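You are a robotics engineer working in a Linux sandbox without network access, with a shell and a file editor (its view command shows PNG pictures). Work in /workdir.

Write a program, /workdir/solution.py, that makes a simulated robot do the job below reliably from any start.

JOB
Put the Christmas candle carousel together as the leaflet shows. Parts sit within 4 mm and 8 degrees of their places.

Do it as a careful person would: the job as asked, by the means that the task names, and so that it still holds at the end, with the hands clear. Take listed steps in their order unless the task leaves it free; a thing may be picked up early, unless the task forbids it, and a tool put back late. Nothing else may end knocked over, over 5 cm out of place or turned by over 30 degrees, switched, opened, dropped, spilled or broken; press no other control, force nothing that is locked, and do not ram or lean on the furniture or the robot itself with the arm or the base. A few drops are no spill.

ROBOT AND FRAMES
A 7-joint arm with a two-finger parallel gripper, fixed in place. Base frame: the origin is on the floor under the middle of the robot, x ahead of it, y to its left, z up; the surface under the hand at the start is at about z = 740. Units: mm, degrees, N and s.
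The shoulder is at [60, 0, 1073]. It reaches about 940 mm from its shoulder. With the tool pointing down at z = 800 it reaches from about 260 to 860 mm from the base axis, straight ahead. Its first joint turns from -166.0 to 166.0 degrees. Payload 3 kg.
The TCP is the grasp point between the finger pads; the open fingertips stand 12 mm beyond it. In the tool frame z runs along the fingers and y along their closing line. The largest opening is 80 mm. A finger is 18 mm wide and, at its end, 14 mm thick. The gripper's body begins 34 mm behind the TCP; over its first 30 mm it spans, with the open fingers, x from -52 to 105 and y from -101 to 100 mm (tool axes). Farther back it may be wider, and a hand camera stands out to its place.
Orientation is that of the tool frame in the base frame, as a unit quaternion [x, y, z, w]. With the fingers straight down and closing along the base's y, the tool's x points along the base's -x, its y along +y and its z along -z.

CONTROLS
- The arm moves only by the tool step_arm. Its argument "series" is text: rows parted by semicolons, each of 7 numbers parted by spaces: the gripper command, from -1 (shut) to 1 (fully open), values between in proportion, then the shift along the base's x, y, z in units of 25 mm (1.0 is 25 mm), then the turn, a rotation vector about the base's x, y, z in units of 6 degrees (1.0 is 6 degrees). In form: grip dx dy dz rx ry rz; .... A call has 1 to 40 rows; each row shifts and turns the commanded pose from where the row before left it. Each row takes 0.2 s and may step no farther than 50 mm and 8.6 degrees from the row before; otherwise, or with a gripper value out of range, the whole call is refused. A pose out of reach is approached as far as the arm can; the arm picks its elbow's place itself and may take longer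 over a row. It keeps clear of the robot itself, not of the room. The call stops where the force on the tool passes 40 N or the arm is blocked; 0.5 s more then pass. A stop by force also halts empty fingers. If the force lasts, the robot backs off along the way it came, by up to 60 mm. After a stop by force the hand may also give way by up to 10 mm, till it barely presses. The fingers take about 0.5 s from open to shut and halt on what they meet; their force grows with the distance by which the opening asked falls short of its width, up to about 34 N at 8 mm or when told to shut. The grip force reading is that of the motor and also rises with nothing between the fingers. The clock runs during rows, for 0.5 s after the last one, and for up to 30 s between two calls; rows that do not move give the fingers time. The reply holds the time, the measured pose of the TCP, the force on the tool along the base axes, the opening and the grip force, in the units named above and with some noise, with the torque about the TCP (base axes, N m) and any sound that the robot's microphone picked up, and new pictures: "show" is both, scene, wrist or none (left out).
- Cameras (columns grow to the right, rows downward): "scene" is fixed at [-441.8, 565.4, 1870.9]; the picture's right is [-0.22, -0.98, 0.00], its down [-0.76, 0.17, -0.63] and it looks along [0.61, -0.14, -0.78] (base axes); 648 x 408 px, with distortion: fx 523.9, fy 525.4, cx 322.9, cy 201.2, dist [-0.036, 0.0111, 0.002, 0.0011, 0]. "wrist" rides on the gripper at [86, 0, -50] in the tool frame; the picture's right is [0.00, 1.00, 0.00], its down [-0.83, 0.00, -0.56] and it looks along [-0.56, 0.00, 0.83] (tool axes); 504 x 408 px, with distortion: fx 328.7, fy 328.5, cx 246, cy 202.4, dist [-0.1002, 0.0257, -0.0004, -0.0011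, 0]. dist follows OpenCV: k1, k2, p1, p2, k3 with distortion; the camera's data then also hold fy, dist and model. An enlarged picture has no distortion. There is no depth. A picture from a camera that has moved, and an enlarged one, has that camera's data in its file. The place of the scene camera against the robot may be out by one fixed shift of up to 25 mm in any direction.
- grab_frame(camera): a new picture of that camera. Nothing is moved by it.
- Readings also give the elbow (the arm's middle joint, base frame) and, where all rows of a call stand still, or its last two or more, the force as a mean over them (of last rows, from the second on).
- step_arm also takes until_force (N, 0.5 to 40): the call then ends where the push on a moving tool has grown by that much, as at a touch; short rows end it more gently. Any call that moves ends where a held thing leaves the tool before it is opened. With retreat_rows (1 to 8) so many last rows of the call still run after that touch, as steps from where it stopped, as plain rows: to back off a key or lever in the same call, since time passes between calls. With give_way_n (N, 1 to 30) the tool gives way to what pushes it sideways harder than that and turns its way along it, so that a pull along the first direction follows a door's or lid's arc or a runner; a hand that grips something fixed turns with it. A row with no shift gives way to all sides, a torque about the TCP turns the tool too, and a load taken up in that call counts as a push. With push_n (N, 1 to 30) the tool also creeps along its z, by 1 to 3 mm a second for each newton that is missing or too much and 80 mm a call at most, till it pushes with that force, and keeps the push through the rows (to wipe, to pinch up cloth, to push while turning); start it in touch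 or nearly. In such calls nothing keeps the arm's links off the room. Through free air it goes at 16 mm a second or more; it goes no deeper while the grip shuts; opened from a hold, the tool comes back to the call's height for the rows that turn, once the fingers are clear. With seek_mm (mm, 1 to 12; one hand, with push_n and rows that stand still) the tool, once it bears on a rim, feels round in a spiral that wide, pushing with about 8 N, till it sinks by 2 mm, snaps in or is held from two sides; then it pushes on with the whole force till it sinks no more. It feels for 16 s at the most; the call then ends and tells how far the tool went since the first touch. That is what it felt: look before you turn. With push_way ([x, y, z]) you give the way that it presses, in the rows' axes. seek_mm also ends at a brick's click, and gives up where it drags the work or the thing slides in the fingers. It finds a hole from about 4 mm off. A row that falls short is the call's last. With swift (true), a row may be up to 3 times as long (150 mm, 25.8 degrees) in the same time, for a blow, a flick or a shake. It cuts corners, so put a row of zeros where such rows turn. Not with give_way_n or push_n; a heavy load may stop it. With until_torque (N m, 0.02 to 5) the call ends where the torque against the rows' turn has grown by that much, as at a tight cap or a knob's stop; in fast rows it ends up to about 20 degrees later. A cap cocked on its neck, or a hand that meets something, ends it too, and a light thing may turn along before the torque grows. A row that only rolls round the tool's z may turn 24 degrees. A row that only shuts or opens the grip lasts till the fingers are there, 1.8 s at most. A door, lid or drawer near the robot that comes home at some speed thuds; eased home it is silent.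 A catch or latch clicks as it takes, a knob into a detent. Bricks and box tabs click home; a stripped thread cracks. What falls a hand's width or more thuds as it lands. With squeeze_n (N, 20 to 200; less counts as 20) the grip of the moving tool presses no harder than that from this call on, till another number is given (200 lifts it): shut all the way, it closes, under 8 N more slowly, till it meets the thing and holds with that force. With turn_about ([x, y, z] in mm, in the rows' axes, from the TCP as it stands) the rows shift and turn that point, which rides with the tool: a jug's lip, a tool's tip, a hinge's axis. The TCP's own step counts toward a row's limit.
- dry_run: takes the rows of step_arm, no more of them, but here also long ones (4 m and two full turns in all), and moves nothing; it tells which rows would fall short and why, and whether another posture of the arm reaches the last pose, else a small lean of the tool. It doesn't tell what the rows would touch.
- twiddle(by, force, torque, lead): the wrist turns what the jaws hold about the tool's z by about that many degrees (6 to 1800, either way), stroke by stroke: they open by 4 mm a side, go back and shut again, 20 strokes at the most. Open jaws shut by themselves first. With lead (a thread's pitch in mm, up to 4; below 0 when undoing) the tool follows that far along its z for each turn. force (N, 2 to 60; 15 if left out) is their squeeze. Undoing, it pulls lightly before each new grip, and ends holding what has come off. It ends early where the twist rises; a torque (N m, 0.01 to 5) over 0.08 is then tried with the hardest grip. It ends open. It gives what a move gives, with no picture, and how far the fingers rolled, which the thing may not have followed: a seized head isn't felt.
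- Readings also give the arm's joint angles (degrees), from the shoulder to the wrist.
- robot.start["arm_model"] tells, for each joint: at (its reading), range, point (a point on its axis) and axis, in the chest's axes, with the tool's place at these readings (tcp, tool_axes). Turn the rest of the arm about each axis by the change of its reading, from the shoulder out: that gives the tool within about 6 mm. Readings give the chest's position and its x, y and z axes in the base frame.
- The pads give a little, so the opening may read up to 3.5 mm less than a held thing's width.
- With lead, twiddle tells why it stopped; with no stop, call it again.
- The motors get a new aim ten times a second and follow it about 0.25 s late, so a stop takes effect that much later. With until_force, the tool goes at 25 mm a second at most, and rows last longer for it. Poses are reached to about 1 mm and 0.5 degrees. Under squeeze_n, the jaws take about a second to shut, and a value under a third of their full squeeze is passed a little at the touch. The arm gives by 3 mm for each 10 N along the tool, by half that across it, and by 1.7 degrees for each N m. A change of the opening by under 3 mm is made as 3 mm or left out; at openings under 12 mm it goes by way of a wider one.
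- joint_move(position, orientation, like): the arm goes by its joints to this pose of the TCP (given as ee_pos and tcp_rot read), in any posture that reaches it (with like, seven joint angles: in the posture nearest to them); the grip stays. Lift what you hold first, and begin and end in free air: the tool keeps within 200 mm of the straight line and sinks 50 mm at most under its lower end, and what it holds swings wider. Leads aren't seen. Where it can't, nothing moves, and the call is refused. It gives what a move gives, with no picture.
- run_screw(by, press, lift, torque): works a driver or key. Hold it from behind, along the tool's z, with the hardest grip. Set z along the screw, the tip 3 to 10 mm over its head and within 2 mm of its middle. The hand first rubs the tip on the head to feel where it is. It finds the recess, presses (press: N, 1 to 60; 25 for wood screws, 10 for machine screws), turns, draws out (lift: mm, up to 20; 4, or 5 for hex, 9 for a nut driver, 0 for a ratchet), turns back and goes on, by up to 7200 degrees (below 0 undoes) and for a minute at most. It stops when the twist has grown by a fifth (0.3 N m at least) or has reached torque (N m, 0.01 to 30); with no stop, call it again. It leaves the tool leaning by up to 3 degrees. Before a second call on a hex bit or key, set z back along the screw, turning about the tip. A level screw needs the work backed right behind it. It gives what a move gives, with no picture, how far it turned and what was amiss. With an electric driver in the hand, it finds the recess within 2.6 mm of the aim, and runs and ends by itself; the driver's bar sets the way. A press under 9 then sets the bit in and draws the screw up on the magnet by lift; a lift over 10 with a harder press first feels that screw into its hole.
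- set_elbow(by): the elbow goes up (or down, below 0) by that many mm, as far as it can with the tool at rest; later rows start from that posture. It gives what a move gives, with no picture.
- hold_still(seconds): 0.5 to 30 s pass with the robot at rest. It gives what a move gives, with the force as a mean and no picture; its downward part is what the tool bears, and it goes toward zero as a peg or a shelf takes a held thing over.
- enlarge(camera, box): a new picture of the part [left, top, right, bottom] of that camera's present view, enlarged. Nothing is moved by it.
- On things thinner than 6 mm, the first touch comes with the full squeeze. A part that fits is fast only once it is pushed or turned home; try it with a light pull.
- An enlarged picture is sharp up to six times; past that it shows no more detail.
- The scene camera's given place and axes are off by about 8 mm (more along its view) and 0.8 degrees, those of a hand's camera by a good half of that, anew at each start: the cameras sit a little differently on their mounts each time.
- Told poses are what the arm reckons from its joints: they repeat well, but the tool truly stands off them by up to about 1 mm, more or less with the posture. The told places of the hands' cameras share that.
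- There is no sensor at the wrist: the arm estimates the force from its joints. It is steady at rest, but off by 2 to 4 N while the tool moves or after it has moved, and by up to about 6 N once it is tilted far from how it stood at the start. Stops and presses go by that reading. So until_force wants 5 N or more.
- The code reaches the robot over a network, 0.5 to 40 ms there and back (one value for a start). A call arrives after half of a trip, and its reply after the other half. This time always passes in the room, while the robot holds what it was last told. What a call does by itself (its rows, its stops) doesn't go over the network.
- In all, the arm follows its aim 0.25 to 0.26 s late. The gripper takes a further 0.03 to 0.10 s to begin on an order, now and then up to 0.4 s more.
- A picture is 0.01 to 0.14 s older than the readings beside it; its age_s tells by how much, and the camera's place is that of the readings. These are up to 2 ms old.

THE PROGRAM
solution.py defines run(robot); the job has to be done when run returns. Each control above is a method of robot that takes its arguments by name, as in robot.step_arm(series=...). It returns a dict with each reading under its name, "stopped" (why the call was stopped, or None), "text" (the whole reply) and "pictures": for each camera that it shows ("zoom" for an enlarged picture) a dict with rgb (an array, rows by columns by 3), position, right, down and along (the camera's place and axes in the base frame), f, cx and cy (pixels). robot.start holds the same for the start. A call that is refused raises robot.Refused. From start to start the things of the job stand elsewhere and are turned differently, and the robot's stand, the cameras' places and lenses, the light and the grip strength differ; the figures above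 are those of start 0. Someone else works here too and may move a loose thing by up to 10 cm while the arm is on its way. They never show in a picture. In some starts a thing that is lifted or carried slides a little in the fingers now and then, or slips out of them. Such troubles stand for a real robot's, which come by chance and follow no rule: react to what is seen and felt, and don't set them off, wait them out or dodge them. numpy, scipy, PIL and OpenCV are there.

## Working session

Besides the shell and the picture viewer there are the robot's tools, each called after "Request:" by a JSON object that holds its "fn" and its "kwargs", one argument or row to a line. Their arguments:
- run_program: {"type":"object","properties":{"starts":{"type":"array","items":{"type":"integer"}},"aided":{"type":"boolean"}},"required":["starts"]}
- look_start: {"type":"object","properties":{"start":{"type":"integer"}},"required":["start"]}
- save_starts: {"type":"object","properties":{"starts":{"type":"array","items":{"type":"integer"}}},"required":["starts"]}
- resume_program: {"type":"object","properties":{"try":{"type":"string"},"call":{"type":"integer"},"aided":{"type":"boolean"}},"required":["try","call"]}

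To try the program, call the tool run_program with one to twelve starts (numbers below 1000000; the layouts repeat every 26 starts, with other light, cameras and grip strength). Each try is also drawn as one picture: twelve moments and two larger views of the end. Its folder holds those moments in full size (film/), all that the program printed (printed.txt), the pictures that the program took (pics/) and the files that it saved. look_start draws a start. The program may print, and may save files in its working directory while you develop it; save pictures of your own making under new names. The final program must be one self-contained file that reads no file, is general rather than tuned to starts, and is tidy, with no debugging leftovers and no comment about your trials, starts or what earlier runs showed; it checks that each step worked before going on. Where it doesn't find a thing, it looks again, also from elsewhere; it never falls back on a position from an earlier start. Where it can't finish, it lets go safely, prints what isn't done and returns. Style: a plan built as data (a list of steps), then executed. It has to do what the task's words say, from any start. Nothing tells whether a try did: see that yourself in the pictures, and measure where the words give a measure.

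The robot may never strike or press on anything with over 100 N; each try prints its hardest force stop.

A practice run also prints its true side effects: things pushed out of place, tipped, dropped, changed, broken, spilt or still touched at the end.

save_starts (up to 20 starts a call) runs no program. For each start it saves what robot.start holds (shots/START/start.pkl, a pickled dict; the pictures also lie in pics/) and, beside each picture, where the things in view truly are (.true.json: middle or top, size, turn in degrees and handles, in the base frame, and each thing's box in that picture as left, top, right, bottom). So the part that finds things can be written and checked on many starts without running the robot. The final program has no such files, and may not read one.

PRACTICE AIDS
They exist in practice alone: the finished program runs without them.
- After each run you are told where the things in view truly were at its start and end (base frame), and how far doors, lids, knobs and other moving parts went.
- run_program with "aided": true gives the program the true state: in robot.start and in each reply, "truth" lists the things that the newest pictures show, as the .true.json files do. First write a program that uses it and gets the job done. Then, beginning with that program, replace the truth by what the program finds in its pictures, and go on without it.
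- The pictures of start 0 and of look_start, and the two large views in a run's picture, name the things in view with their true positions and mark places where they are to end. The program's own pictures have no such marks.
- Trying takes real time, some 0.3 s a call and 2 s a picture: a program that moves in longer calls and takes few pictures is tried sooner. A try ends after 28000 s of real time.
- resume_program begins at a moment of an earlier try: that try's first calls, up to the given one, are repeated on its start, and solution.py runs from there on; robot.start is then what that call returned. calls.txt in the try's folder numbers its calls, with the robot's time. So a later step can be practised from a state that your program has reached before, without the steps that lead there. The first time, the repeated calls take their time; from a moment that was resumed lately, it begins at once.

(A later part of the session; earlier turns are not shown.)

```bash
cd /workdir/runs; grep -v 'find\|found' 016_start22/log.txt | awk '/move hub/{p=1} p' | sed 's/ moved.*//; s/stopped in row/row/; s/: the force on the too[a-z]*//' | cut -c1-130 | awk '{ if ($2=="look") printf "%s ", $3; else print }' | tail -n +8 | head -95
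```

```text
 343   sight base (411.7 504.6 739.9|137.5 0.0 0.0) 0.61 240 1
 345   inserted 0.53 None [0.8 0.4 1.8] (412.3 504.6 899.9|-117.5 -0.1 179.9)
#70  350   sight hub (411.7 504.5 883.6|138.1 -0.1 0.9) 0.60 459 1
 350   seated True 0.87 0.88
 350 move vane 32 5.13 (425.6 225.0 745.5|-67.3 -9.5 -90.0) tool (427.8 224.9 753.5|-67.3 -0.0 -180.0)
#71  355   sight vane (425.5 224.8 745.3|-67.2 -9.5 -90.2) 0.87 291 1
 358   gripped 31.50 (428.2 224.8 753.3|-67.2 0.0 -180.0)
#72  362   sight vane (425.6 225.2 816.2|-67.3 -8.9 -90.0) 0.78 295 1
#73  367   sight vane (713.8 229.4 810.3|-135.0 -11.0 -89.4) 0.65 295 1
 372 move vane 9.40 1.00 (715.9 227.7 754.6|-142.0 0.6 -28.2) tool (721.1 217.4 775.8|-142.0 0.6 151.8)
#74  376   sight vane (715.0 228.3 754.4|-139.0 0.2 -29.2) 0.67 200 1
 379   gripped 9.40 (721.4 217.6 774.8|-139.2 0.4 150.7)
#75  383   sight vane (737.6 201.6 816.3|-139.2 -1.1 -28.8) 0.63 234 1
#76  389   sight vane (408.3 483.9 950.7|-101.8 -1.1 -0.6) 0.64 246 1
 389   sight hub (411.9 504.4 883.6|137.6 0.1 0.5) 0.69 134 1
#77  392   sight vane (407.3 484.0 925.7|-102.3 -0.6 -0.6) 0.64 236 1
 392   sight hub (412.1 505.3 883.4|137.9 -0.2 0.7) 0.68 203 1
 394   inserted -0.39 None [-0.9 -0.7  2.1] (408.8 482.8 932.0|-101.7 1.2 178.9)
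#78  399   sight vane (407.3 484.1 900.2|-101.6 2.2 -0.7) 0.58 195 1
 399   seated True 1.72 2.71
 399 move vane 32 5.94 (611.1 69.1 745.8|33.3 -9.5 -90.0) tool (610.8 71.4 753.5|-146.7 0.0 180.0)
#79  403   sight vane (611.1 69.6 745.6|33.7 -9.4 -90.0) 0.83 279 1
 406   gripped 31.50 (611.4 71.6 753.4|-146.3 -0.1 180.0)
#80  410   sight vane (612.1 70.7 814.1|33.6 -11.9 -89.6) 0.74 138 1
#81  415   sight vane (744.9 151.1 808.7|134.7 -10.8 -90.3) 0.71 153 1
 420 move vane 9.40 2.11 (743.3 147.3 754.1|128.0 -0.2 -28.6) tool (733.0 141.7 775.2|128.0 -0.2 151.4)
#82  425   sight vane (747.9 150.0 754.4|132.4 -0.3 -28.9) 0.72 225 1
 428   gripped 9.40 (738.3 143.6 775.1|132.2 -0.3 151.3)
#83  432   sight vane (722.7 126.8 815.7|131.7 -0.6 -28.2) 0.64 238 1
#84  437   sight vane (432.1 511.2 950.4|17.8 0.6 -1.1) 0.62 246 1
 437   sight hub (411.7 504.0 883.1|137.5 -0.5 0.6) 0.66 116 1
#85  440   sight vane (431.4 510.5 925.4|17.4 1.1 -0.2) 0.61 245 1
 440   sight hub (410.7 503.6 883.2|139.0 -0.9 0.0) 0.66 181 1
 442   inserted 0.66 None [ 1.1 -0.3  2. ] (432.7 510.9 932.3|19.2 0.1 -178.5)
#86  447   sight vane (432.6 510.6 900.8|20.0 2.6 -0.0) 0.62 196 1
 447   seated True 1.89 2.31
 447 move vane 32 6.15 (673.1 403.0 745.7|-74.4 -6.8 -79.9) tool (675.2 402.7 753.5|-73.2 0.0 180.0)
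#87  451   sight vane (672.8 403.1 745.2|-74.4 -7.0 -80.1) 0.85 289 1
 454   gripped 31.50 (675.0 403.2 753.1|-73.2 -0.3 179.8)
#88  458   sight vane (672.3 403.0 815.5|-73.7 -6.4 -79.9) 0.71 290 1
#89  462   sight vane (730.1 211.3 811.0|-125.1 -11.2 -89.2) 0.63 290 1
 467 move vane 9.40 0.76 (733.0 209.4 754.6|-132.0 0.7 -28.0) tool (739.8 200.2 775.7|-132.0 0.7 152.0)
#90  471   sight vane (730.1 210.8 755.3|-126.7 1.1 -29.5) 0.75 210 1
 474   gripped 9.40 (738.0 201.9 776.6|-126.6 1.0 150.3)
#91  478   sight vane (756.7 191.2 815.0|-126.2 -0.1 -31.3) 0.67 234 1
#92  484   sight vane (390.7 497.3 951.6|-160.8 0.3 -1.5) 0.64 234 1
 484   sight hub (412.2 504.8 883.4|141.2 -1.1 -0.3) 0.63 112 1
#93  487   sight vane (393.3 496.9 925.1|-159.0 0.0 -1.1) 0.65 235 1
 487   sight hub (412.8 505.1 883.5|138.2 -1.0 -0.1) 0.68 137 1
 489   inserted 0.55 None [ 1.5 -0.3  0.9] (392.8 497.9 933.5|-161.7 0.3 -178.4)
#94  494   sight vane (391.8 498.1 900.7|-160.5 0.6 -0.9) 0.61 206 1
 494   seated True 1.66 0.96
 494 move vane 32 7.83 (824.0 376.7 745.5|-139.9 -9.4 -90.0) tool (825.5 375.3 756.1|-139.8 24.0 -180.0)
#95  499   sight vane (823.4 377.1 745.3|-139.2 -9.5 -90.0) 0.73 236 1
 502   gripped 31.50 (825.0 376.1 755.8|-139.3 24.1 -179.8)
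#96  506   sight vane (822.9 377.1 815.7|-138.4 -9.0 -90.2) 0.68 170 1
#97  510   sight vane (730.5 210.6 810.1|-125.0 -11.0 -89.0) 0.65 177 1
 515 move vane 9.40 1.43 (733.0 209.4 754.6|-132.0 0.7 -28.0) tool (739.8 200.2 775.7|-132.0 0.7 152.0)
#98  520   sight vane (730.8 209.5 754.7|-129.7 0.5 -29.4) 0.69 199 1
 523   gripped 9.40 (738.5 200.3 775.3|-129.9 0.6 150.8)
#99  527   sight vane (756.4 187.9 815.5|-129.5 -0.4 -29.6) 0.66 234 1
#100  532   sight vane (397.2 518.4 951.5|137.8 -0.8 0.4) 0.63 234 1
 532   sight hub (412.5 504.2 883.5|138.3 -1.0 -0.1) 0.75 52 1
#101  535   sight vane (396.9 518.2 926.0|138.4 -1.0 -0.2) 0.64 234 1
 535   sight hub (413.0 504.2 883.4|137.7 -0.8 -0.5) 0.70 114 1
 537   inserted -0.03 None [0.9 0.4 1. ] (396.1 518.6 932.6|138.2 -0.1 -179.9)
#102  542   sight vane (396.6 519.2 901.2|139.0 -0.4 -0.4) 0.60 196 1
 542   seated True 1.60 0.46
 542 move vane 32 8.41 (841.9 304.0 745.7|-19.6 -9.4 -90.0) tool (844.7 305.1 756.1|-19.6 -24.0 -180.0)
#103  547   sight vane (842.4 304.4 745.4|-18.9 -9.5 -90.1) 0.84 319 1
 550   gripped 31.50 (845.0 305.4 756.3|-19.0 -24.1 179.9)
#104  554   sight vane (842.5 304.5 814.7|-18.8 -9.0 -90.0) 0.77 286 1
#105  559   sight vane (712.4 229.2 810.7|-125.2 -10.7 -89.2) 0.62 292 1
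 564 move vane 9.40 1.91 (715.3 227.1 754.6|-132.0 0.7 -28.0) tool (722.2 217.9 775.8|-132.0 0.7 152.0)
#106  568   sight vane (713.3 227.3 755.0|-128.5 0.7 -29.0) 0.67 207 1
 571   gripped 9.40 (720.6 217.7 775.9|-128.7 0.8 151.2)
#107  575   sight vane (739.6 206.4 816.1|-128.5 -0.3 -30.2) 0.61 230 1
#108  581   sight vane (428.5 490.4 950.3|-42.5 0.6 0.7) 0.67 229 1
 581   sight hub (412.7 505.2 883.4|155.3 -0.8 -0.5) 0.56 33 5
#109  584   sight vane (432.1 496.3 925.6|-25.0 1.4 0.9) 0.68 229 1
 584   sight hub (411.9 505.0 883.3|154.7 -0.8 -0.2) 0.62 60 1
 586   stop step_arm row 4  [ 1.2 -0.8  3.2]
 586   inserted 6.75 row 4 changed by as much as was asked; the commanded pose now lies on the row's line, as far along as the too
#110  589   sight vane (431.0 495.9 924.6|-25.1 0.9 0.3) 0.68 242 1
 589   sight hub (411.8 505.0 883.4|157.7 -0.6 -0.2) 0.65 65 1
 591   stop step_arm row 4  [ 0.7 -1.4  2.1]
 591   inserted 6.72 row 4 changed by as much as was asked; the commanded pose now lies on the row's line, as far along as the too
#111  594   sight vane (431.8 497.0 924.8|-22.5 0.6 0.1) 0.71 233 1
 594   sight hub (412.1 505.1 883.5|159.5 -0.4 -0.2) 0.60 65 1
 596   stop step_arm row 4  [ 0.7 -1.1  3.3]
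 596   inserted 6.50 row 4 changed by as much as was asked; the commanded pose now lies on the row's line, as far along as the too
#112  599   sight vane (431.7 497.6 925.0|-20.6 0.2 -0.3) 0.69 242 1
 599   sight hub (411.8 504.8 883.7|160.9 -0.2 -0.2) 0.66 55 1
 601   stop step_arm row 4  [ 1.2 -1.2  1.5]
 601   inserted 6.56 row 4 changed by as much as was asked; the commanded pose now lies on the row's line, as far along as the too
```

```bash
cd /workdir; ls -la dev; wc -l dev/p*.py
```

```text
total 220
drwxr-xr-x 2 agent agent  4096 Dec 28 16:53 .
drwxr-xr-x 7 agent agent  4096 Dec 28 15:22 ..
-rw-r--r-- 1 agent agent  2759 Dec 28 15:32 ba.py
-rw-r--r-- 1 agent agent   374 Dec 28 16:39 build.py
-rw-r--r-- 1 agent agent   833 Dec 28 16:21 c_test.py
-rw-r--r-- 1 agent agent   809 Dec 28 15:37 cal1.pkl
-rw-r--r-- 1 agent agent  1705 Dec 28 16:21 col.py
-rw-r--r-- 1 agent agent   684 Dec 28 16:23 f_test.py
-rw-r--r-- 1 agent agent  7210 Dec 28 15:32 g0.py
-rw-r--r-- 1 agent agent  2583 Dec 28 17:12 hook.py
-rw-r--r-- 1 agent agent  1159 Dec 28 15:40 k_test.py
-rw-r--r-- 1 agent agent  1162 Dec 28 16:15 lay.py
-rw-r--r-- 1 agent agent  4660 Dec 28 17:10 lib.py
-rw-r--r-- 1 agent agent  1482 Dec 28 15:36 m_base.py
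-rw-r--r-- 1 agent agent  1598 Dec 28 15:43 m_hand.py
-rw-r--r-- 1 agent agent  5980 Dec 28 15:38 m_parts.py
-rw-r--r-- 1 agent agent   643 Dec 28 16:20 mont.py
-rw-r--r-- 1 agent agent  1418 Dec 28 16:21 mounts.pkl
-rw-r--r-- 1 agent agent  1836 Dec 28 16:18 p0_head.py
-rw-r--r-- 1 agent agent  7729 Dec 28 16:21 p1_shapes.py
-rw-r--r-- 1 agent agent  8719 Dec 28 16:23 p2_see.py
-rw-r--r-- 1 agent agent  6015 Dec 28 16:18 p3_arm.py
-rw-r--r-- 1 agent agent 16075 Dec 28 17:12 p4_world.py
-rw-r--r-- 1 agent agent 13669 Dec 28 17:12 p5_plan.py
-rw-r--r-- 1 agent agent 16438 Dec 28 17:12 p6_job.py
-rw-r--r-- 1 agent agent  1416 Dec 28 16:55 p_test.py
-rw-r--r-- 1 agent agent  1057 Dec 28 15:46 rest.py
-rw-r--r-- 1 agent agent  2165 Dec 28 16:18 t.py
-rw-r--r-- 1 agent agent   722 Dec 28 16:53 v_test.py
-rw-r--r-- 1 agent agent  3486 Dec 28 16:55 w0.pkl
-rw-r--r-- 1 agent agent  3486 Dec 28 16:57 w10.pkl
-rw-r--r-- 1 agent agent  3486 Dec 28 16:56 w12.pkl
-rw-r--r-- 1 agent agent  3486 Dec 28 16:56 w17.pkl
-rw-r--r-- 1 agent agent  3486 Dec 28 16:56 w22.pkl
-rw-r--r-- 1 agent agent  3486 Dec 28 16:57 w24.pkl
-rw-r--r-- 1 agent agent  3486 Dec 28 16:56 w3.pkl
-rw-r--r-- 1 agent agent  3486 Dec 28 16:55 w5.pkl
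-rw-r--r-- 1 agent agent  3956 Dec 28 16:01 x0.py
   79 dev/p0_head.py
  142 dev/p1_shapes.py
  163 dev/p2_see.py
  125 dev/p3_arm.py
  310 dev/p4_world.py
  254 dev/p5_plan.py
  354 dev/p6_job.py
   27 dev/p_test.py
 1454 total
```

```bash
cd /workdir/dev; cat p0_head.py p1_shapes.py p2_see.py
```

```text
"""Puts the Christmas candle carousel together in the order of its leaflet.

Lengths are in mm and angles in degrees; a pose is a 4 x 4 matrix in the robot's base frame.
"""
from collections import namedtuple
from itertools import product

import cv2
import numpy as np
from scipy.spatial import cKDTree
from scipy.spatial.transform import Rotation

TABLE = 740.0
X, Y, Z = np.eye(3)
EYE = np.eye(4)


class Trouble(Exception):
    """A move or a check did not turn out as planned."""


# ---------------------------------------------------------------- poses

def unit(v):
    return v / np.maximum(np.linalg.norm(v, axis=-1, keepdims=True), 1e-9)


def frame(position=(0, 0, 0), axes=np.eye(3)):
    pose = np.eye(4)
    pose[:3, :3], pose[:3, 3] = axes, position
    return pose


def shift(x=0., y=0., z=0.):
    return frame((x, y, z))


def turn(axis, degrees):
    return frame(axes=Rotation.from_rotvec(axis * degrees, degrees=True).as_matrix())


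def twist(v):
    """The pose for a shift v[:3] and a rotation vector v[3:6]."""
    return frame(v[:3], Rotation.from_rotvec(v[3:6], degrees=True).as_matrix())


def inverse(pose):
    return frame(-pose[:3, :3].T @ pose[:3, 3], pose[:3, :3].T)


def apply(pose, points):
    return np.asarray(points, float) @ pose[:3, :3].T + pose[:3, 3]


def rotation_between(a, b):
    return Rotation.from_matrix(b[:3, :3] @ a[:3, :3].T).as_rotvec(degrees=True)


def angle_between(a, b):
    return np.linalg.norm(rotation_between(a, b))


def distance(a, b):
    return np.linalg.norm(a[:3, 3] - b[:3, 3])


def bearing(v):
    return np.degrees(np.arctan2(v[1], v[0]))


def lean(pose):
    """The angle between a pose's z axis and the vertical."""
    return np.degrees(np.arccos(np.clip(pose[2, 2], -1, 1)))


def on_table(x, y, yaw=0.):
    return shift(x, y, TABLE) @ turn(Z, yaw)


# ---------------------------------------------------------------- shapes

def circle(radius, centre=(0, 0), start=0, end=360):
    count = int(np.clip(9 * np.sqrt(radius), 16, 96) * (end - start) / 360)
    angles = np.radians(np.linspace(start, end, count, endpoint=end - start < 360))
    return radius * np.c_[np.cos(angles), np.sin(angles)] + centre


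def rectangle(x0, x1, y0, y1):
    return np.array([(x0, y0), (x1, y0), (x1, y1), (x0, y1)], float)


class Solid:
    """A stack of convex rings: sampled edges for fitting and convex pieces for covering."""

    def __init__(self, rings, pose=EYE):
        rings = apply(pose, rings)
        up, count = pose[:3, 2], rings.shape[1]
        along, rise = np.roll(rings, -1, 1) - rings, np.diff(rings, axis=0)
        sides = unit(np.cross(along[:-1], rise))
        faces = np.concatenate([np.tile(-up, (1, count, 1)), sides, np.tile(up, (1, count, 1))])
        if len(rings) == 1:
            faces[0] = up
        start, run, one, other = (np.vstack([a.reshape(-1, 3), b.reshape(-1, 3)]) for a, b in (
            (rings, rings[:-1]), (along, rise),
            (faces[:-1], sides), (faces[1:], np.roll(sides, 1, 1))))
        bend = (one * other).sum(1)
        crease = (bend < .8) | (bend > .99999) & (np.arange(len(bend)) < rings.size // 3)
        convex = (np.cross(other, one) * run).sum(1) > 0
        pieces = np.ceil(np.linalg.norm(run, axis=1) / 1.5).astype(int)
        edge = np.repeat(np.arange(len(run)), pieces)
        share = (np.arange(len(edge)) - (np.cumsum(pieces) - pieces)[edge] + .5) / pieces[edge]
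        self.edges = np.c_[start[edge] + run[edge] * share[:, None], unit(run)[edge], one[edge], other[edge],
                           crease[edge], convex[edge], (np.linalg.norm(run, axis=1) / np.maximum(pieces, 1))[edge]]
        self.pieces = []
        for low, high, side in zip(rings, rings[1:], sides):
            if (high[0] - low[0]) @ up > .3:
                planes = np.r_[np.c_[side, (side * low).sum(1)], [[*up, high[0] @ up], [*-up, -low[0] @ up]]]
                self.pieces.append((np.vstack([low, high]), planes))
        rim = self.edges[np.isclose(self.edges[:, :3] @ up, rings[-1, 0] @ up), :3]
        middle = rim.mean(0)
        steps = np.linspace(0, 1, int(np.linalg.norm(rim - middle, axis=1).max() / 4) + 2)
        self.lid = (middle + steps[:, None, None] * (rim - middle)).reshape(-1, 3)


def lathe(profile, x=0., y=0.):
    outline = circle(max(r for r, _ in profile))
    outline /= np.hypot(*outline[0])
    return Solid([np.c_[outline * r, np.full(len(outline), z)] for r, z in profile], shift(x, y))


def prism(outline, *levels, pose=EYE):
    """An outline drawn up between two levels; with one level, a mark such as a hole's rim."""
    return Solid([np.c_[outline, np.full(len(outline), z)] for z in levels], pose)


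class Shape:
    """Several solids that move as one."""

    def __init__(self, *solids):
        self.edges = np.vstack([solid.edges for solid in solids])
        self.pieces = [piece for solid in solids for piece in solid.pieces]
        self.corners = np.vstack([corners for corners, _ in self.pieces])
        self.breaks = np.cumsum([len(corners) for corners, _ in self.pieces])[:-1]
        self.centres = np.array([corners.mean(0) for corners, _ in self.pieces])
        self.radii = np.array([np.linalg.norm(c - c.mean(0), axis=1).max() for c, _ in self.pieces])
        self.size = np.ptp(self.corners, axis=0).max()
        self.middle = (self.corners.min(0) + self.corners.max(0)) / 2
        skin = np.vstack([self.corners, self.edges[:, :3]] + [solid.lid for solid in solids])
        cells = np.floor(skin / max(3, self.size / 50)).astype(int)
        self.cloud = skin[np.unique(cells, axis=0, return_index=True)[1]]

    def contour(self, eye, spacing):
        """Points and directions of the outline and the creases that face the eye."""
        edges = self.edges
        sight = eye - edges[:, :3]
        one, other = (sight * edges[:, 6:9]).sum(1) > 0, (sight * edges[:, 9:12]).sum(1) > 0
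        edges = edges[(one ^ other) & (edges[:, 13] > 0) | one & other & (edges[:, 12] > 0)]
        edges = edges[np.unique(np.cumsum(edges[:, 14]) // spacing, return_index=True)[1]]
        return edges[:, :3], edges[:, 3:6]

    def hides(self, points, eye):
        """Which of the points lie behind this shape, seen from the eye."""
        hidden = np.zeros(len(points), bool)
        centres = self.centres - eye
        near = (centres ** 2).sum(1) - (unit(points - eye) @ centres.T) ** 2 < self.radii ** 2
        for i in np.flatnonzero(near.any(0)):
            planes = self.pieces[i][1]
            slope = (points[near[:, i]] - eye) @ planes[:, :3].T
            cut = (planes[:, 3] - .15 - planes[:, :3] @ eye) / np.where(slope == 0, 1e-9, slope)
            hidden[near[:, i]] |= np.where(slope < 0, cut, 0).max(1) < np.where(slope < 0, 1, cut).min(1, initial=1)
        return hidden

    def paint(self, size, project):
        """The silhouette as a mask; `project` takes the shape's points to pixels."""
        mask = np.zeros(size, np.uint8)
        pixels = np.clip(project(self.corners) * 8, -3e4, 3e4).round().astype(np.int32)
        for piece in np.split(pixels, self.breaks):
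            cv2.fillConvexPoly(mask, cv2.convexHull(piece), 1, shift=3)
        return mask


def ball(radius, height, start, end):
    angles = np.radians(np.linspace(start, end, 5))
    return list(zip(radius * np.cos(angles), height + radius * np.sin(angles)))


BLADE = [(11, 5.3), (68.9, 18.9), (75, 17.85), (79.5, 14.2), (82, 8.6)]
BLADE_PITCH = 28.

BASE = Shape(
    lathe([(104.6, 0), (104.6, 12), (99.8, 14), (98.8, 14), (98.8, 20)]),
    lathe([(10.2, 20), (10.2, 22), (2.5, 22), (2.5, 55.5), (1.5, 56.5)]),
    *(lathe([(4.2, 20), (4.2, 35), (3, 36.2)], x=x) for x in (-74, 74)),
    *(lathe([(16, 20), (16, 22.3), (10.5, 23), (10.5, 38)], y=y) for y in (-78, 78)),
    *(prism(circle(8.6, (0, y)), 38) for y in (-78, 78)))
TURNTABLE = Shape(
    lathe([(50, 0), (50, 1.2), (50, 6.5), (50, 8), (8, 8), (8, 40), (4, 43), (4, 145.8), (2.8, 147)]),
    *(lathe([(3, 8), (3, 17), (2, 18)], *apply(turn(Z, a), (34, 0, 0))[:2]) for a in (60, 180, 300)))
TREE = Shape(lathe([(10, 0), (10, 10), (14.5, 10), (7.5, 27), (12, 27), (4.4, 43), (8, 43), (1, 58)]))
SNOWMAN = Shape(lathe([*ball(13.2, 10, -49, 45), (9.5, 21), *ball(9.7, 27.3, -18, 45),
                       (10.5, 35), (10.5, 37), (6.4, 37), (7, 49)]))
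CANDLE = Shape(lathe([(7, 0), (7, 60), (1.3, 68)]))
POST = Shape(lathe([(11, 0), (11, 8), (11, 13), (11, 20), (7.3, 24), (9.3, 35.5), (8.9, 52), (7.05, 71),
                    (9.5, 76), (9.5, 90.5), (4, 90.5), (4, 102.8), (2.8, 104)]))
BRIDGE = Shape(
    prism(np.vstack([circle(14, (76, 0), -90, 90), circle(14, (-76, 0), 90, 270)]), 0, 12),
    *(prism(circle(r, (x, 0)), 12) for x, r in ((-74, 6.7), (0, 7.5), (74, 6.7))))
HUB = Shape(
    lathe([(29, 0), (29, 18), (8, 18), (8, 30), (9.5, 34), (8.2, 39.5), (2, 44.5)]),
    *(prism(rectangle(15.25, 26.75, -4.25, 4.25), 18, pose=turn(Z, a)) for a in range(0, 360, 60)))
VANE = Shape(
    prism(rectangle(-7, 11, -4.7, 4.7), 0, 18),
    prism(rectangle(-4.4, 4.4, -2.75, 2.75), -14, 0),
    prism([(x, -y) for x, y in BLADE] + BLADE[::-1], -1.2, 1.2, pose=shift(z=10) @ turn(X, BLADE_PITCH)))
VANE_RACK = Shape(prism(rectangle(-155, 155, -25, 25), 0, 22))
POST_RACK = Shape(prism(rectangle(-115, 115, -30, 30), 0, 18))
LEAFLET = Shape(prism(rectangle(-210, 210, 0, 297), -2, 0, pose=shift(z=5) @ turn(X, 60)))
FINGER = Shape(prism(rectangle(-9, 9, 0, 14), -7, 12.5),
               Solid([np.c_[rectangle(-11, 11, 10, 27), np.full(4, -34)], np.c_[rectangle(-9, 9, 2, 16), np.full(4, -7)]]))


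# ---------------------------------------------------------------- pictures

def sample(image, pixels):
    return cv2.remap(image, np.float32(pixels), None, cv2.INTER_LINEAR, borderMode=cv2.BORDER_CONSTANT)


def grow(mask, by):
    return cv2.dilate(mask, cv2.getStructuringElement(cv2.MORPH_ELLIPSE, (2 * by + 1,) * 2))


def table_tint(views):
    """The table's hue and brightness: the coolest of the colours that fill much of the pictures."""
    hues = np.vstack([view.hues()[::6, ::6].reshape(-1, 3) for view in views])
    hues = hues[(hues[:, 1] < .13) & (hues[:, 2] > 3.6)]
    tint = np.median(hues[hues[:, 0] < np.percentile(hues[:, 0], 15)], 0)
    for _ in range(3):
        tint = np.median(hues[np.abs(hues - tint)[:, :2].max(1) < .07], 0)
    return tint


class View:
    """A picture without distortion, with the poses of its camera and of the fingers."""

    def __init__(self, picture, tool, opening):
        axes = Rotation.from_matrix(np.c_[picture['right'], picture['down'], picture['along']]).as_matrix()
        self.pose, self.tool = frame(picture['position'], axes), tool
        self.fingers = [(FINGER, tool @ turn(Z, side) @ shift(y=opening / 2)) for side in (0, 180)]
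        self.focal, self.centre = picture['f'], np.array([picture['cx'], picture['cy']])
        lens = np.array([[self.focal, 0, picture['cx']], [0, self.focal, picture['cy']], [0, 0, 1]])
        true_lens = lens.copy()
        true_lens[1, 1] = picture.get('fy', self.focal)
        self.rgb = cv2.undistort(np.ascontiguousarray(picture['rgb']), true_lens,
                                 np.asarray(picture.get('dist', np.zeros(5)), float), None, lens)
        self.size = self.rgb.shape[:2]
        self.soft = cv2.GaussianBlur(20 * np.sqrt(self.rgb + np.float32(8)), (0, 0), .9)
        across, down = (cv2.Sobel(self.soft, -1, *way, scale=.125) for way in ((1, 0), (0, 1)))
        grain = np.dstack([(across ** 2 - down ** 2).sum(2), 2 * (across * down).sum(2)])
        self.grain = cv2.GaussianBlur(grain / ((across ** 2 + down ** 2).sum(2, keepdims=True) + 25), (0, 0), 1.2)
        self.colours, self.clear, self.over_table = {}, None, None

    def hues(self):
        """Red and blue against green, and the brightness, all as logarithms."""
        red, green, blue = cv2.split(np.log(cv2.GaussianBlur(np.float32(self.rgb), (0, 0), .8) + 6))
        return np.dstack([red - green, blue - green, green])

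    def sort_colours(self, tint):
        red, blue, light = cv2.split(self.hues() - np.float32(tint))
        wood = (red > .13) & (red < .85) & (blue < -.12)
        self.colours = {'table': (np.abs(red) < .1) & (np.abs(blue) < .1),
                        'green': (red < -.08) & (blue < -.15),
                        'red': (red > .8) | (red > .45) & (blue > -.12),
                        'pale': wood & (red - light / 4 < .7),
                        'dark': wood & (red - light / 4 > .55),
                        'grey': (red > .1) & (red < .45) & (blue > -.13)}
        self.clear = grow(sum(self.mask(*finger) for finger in self.fingers), 5) == 0

    @property
    def eye(self):
        return self.pose[:3, 3]

    def pixels(self, points):
        """Projects points that are given in the camera's frame."""
        return points[..., :2] / np.maximum(points[..., 2:], 1) * self.focal + self.centre

    def project(self, points):
        return self.pixels(apply(inverse(self.pose), points))

    def ground(self):
        """Where the ray of each pixel meets the level of the table."""
        pixels = np.dstack(np.meshgrid(*map(np.arange, self.size[::-1])))
        rays = np.dstack([(pixels - self.centre) / self.focal, np.ones(self.size)]) @ self.pose[:3, :3].T
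        return (self.eye + rays * (TABLE - self.eye[2]) / np.minimum(rays[..., 2:], -1e-3))[..., :2]

    def holds(self, pixels, margin=3):
        return ((pixels > margin) & (pixels < np.array(self.size[::-1]) - 1 - margin)).all(-1)

    def mask(self, shape, pose):
        return shape.paint(self.size, lambda points: self.project(apply(pose, points)))

    def outline(self, shape, pose, cover):
        """Points and directions, in the shape's frame, of its edges that nothing covers."""
        eye = apply(inverse(pose), self.eye)
        points, runs = shape.contour(eye, 3 * np.linalg.norm(eye - shape.middle) / self.focal)
        seen = self.holds(self.project(apply(pose, points)))
        points, runs = points[seen], runs[seen]
        seen = ~shape.hides(points, eye)
        for other, where in [*cover, *self.fingers]:
            seen &= ~other.hides(apply(inverse(where) @ pose, points), apply(inverse(where), self.eye))
        return points[seen], runs[seen]

    def edges_near(self, pixels, normals, reach):
        """Offsets along the normals to the likeliest edges, and the strengths of those."""
        steps = np.arange(-reach - 1.5, reach + 1.6, .5)
        line = pixels[:, None] + steps[:, None] * normals[:, None]
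        aside = normals[:, None, ::-1] * (-1.5, 1.5)
        profile = sum(cv2.remap(self.soft, np.float32(line + k * aside), None, cv2.INTER_CUBIC,
                                borderMode=cv2.BORDER_REPLICATE) for k in (-1, 0, 1)) / 3
        slope = np.linalg.norm(profile[:, 2:] - profile[:, :-2], axis=2)
        before, here, after, steps = slope[:, :-2], slope[:, 1:-1], slope[:, 2:], steps[2:-2]
        merit = ((here >= before) & (here > after)) * here / (here + 2 * reach + 4) * np.exp(-(steps / reach) ** 2)
        best = np.arange(len(pixels)), merit.argmax(1)
        bend = np.minimum(before[best] - 2 * here[best] + after[best], -1e-6)
        found = merit[best] > 0
        return found * (steps[best[1]] + .25 * (before[best] - after[best]) / bend), found * here[best]


Fit = namedtuple('Fit', 'pose support count mount moved')


def normals_of(view, placed, points, runs):
    pixels = view.pixels(apply(placed, points))
    return pixels, unit(view.pixels(apply(placed, points + .1 * runs)) - pixels)[:, ::-1] * (-1, 1)


def glance(shape, pose, views):
    """A quick measure of how well the pictures' grain follows the shape's edges."""
    marks = [np.zeros(10)]
    for view in views:
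        placed = inverse(view.pose) @ pose
        eye = inverse(placed)[:3, 3]
        pixels, normals = normals_of(view, placed, *shape.contour(eye, 3 * np.linalg.norm(eye) / view.focal))
        seen = view.holds(pixels)
        if seen.any():
            (a, b), (x, y) = sample(view.grain, pixels[None, seen])[0].T, normals[seen].T
            marks.append(a * (x * x - y * y) + b * 2 * x * y)
    return np.concatenate(marks).mean()


def refine(shape, pose, views, spread, cover=(), pivot=None, start=None, reaches=(6, 4, 3, 2)):
    """Fits a shape's edges to pictures.

    `spread` is how far the pose may be off along and about the axes of `pivot`; six further numbers
    tell the same of the camera on its mount. `support` is the share of the edges that were found.
    """
    pivot = shift(*apply(pose, shape.middle)) if pivot is None else pivot
    spread = np.r_[spread, np.zeros(12 - len(spread))]
    free, rest = np.flatnonzero(spread), inverse(pivot) @ pose
    moved = np.zeros(12) if start is None else start.copy()
    for reach in reaches:
        rows, offsets, weights = [np.zeros((0, len(free)))], [[]], [[]]
        for view in views:
            def placed(x):
                return inverse(view.pose @ twist(x[6:])) @ pivot @ twist(x[:6]) @ rest
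            points, runs = view.outline(shape, view.pose @ placed(moved), cover)
            if len(points):
                pixels, normals = normals_of(view, placed(moved), points, runs)
                offset, strength = view.edges_near(pixels, normals, reach)
                rows.append(np.transpose([
                    ((view.pixels(apply(placed(moved + .01 * np.eye(12)[i]), points)) - pixels) * normals).sum(1) / .01
                    for i in free]))
                offsets.append(offset)
                weights.append(strength ** 2 / (strength ** 2 + 16))
        rows, offsets, weights = np.vstack(rows), np.concatenate(offsets), np.concatenate(weights)
        step = np.zeros(len(free))
        for scale in (reach, reach / 2, reach / 3, reach / 3):
            trust = weights / (1 + ((offsets - rows @ step) / scale) ** 2) ** 2 / scale ** 2 / 3
            step = np.linalg.solve(rows.T * trust @ rows + np.diag(spread[free] ** -2.),
                                   rows.T * trust @ offsets - moved[free] / spread[free] ** 2)
        moved[free] += step
    support = (weights * np.exp(-(offsets - rows @ step) ** 2 / 1.5)).sum() / (len(weights) + 2)
    return Fit(pivot @ twist(moved[:6]) @ rest, support, len(weights), twist(moved[6:]), moved)
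```

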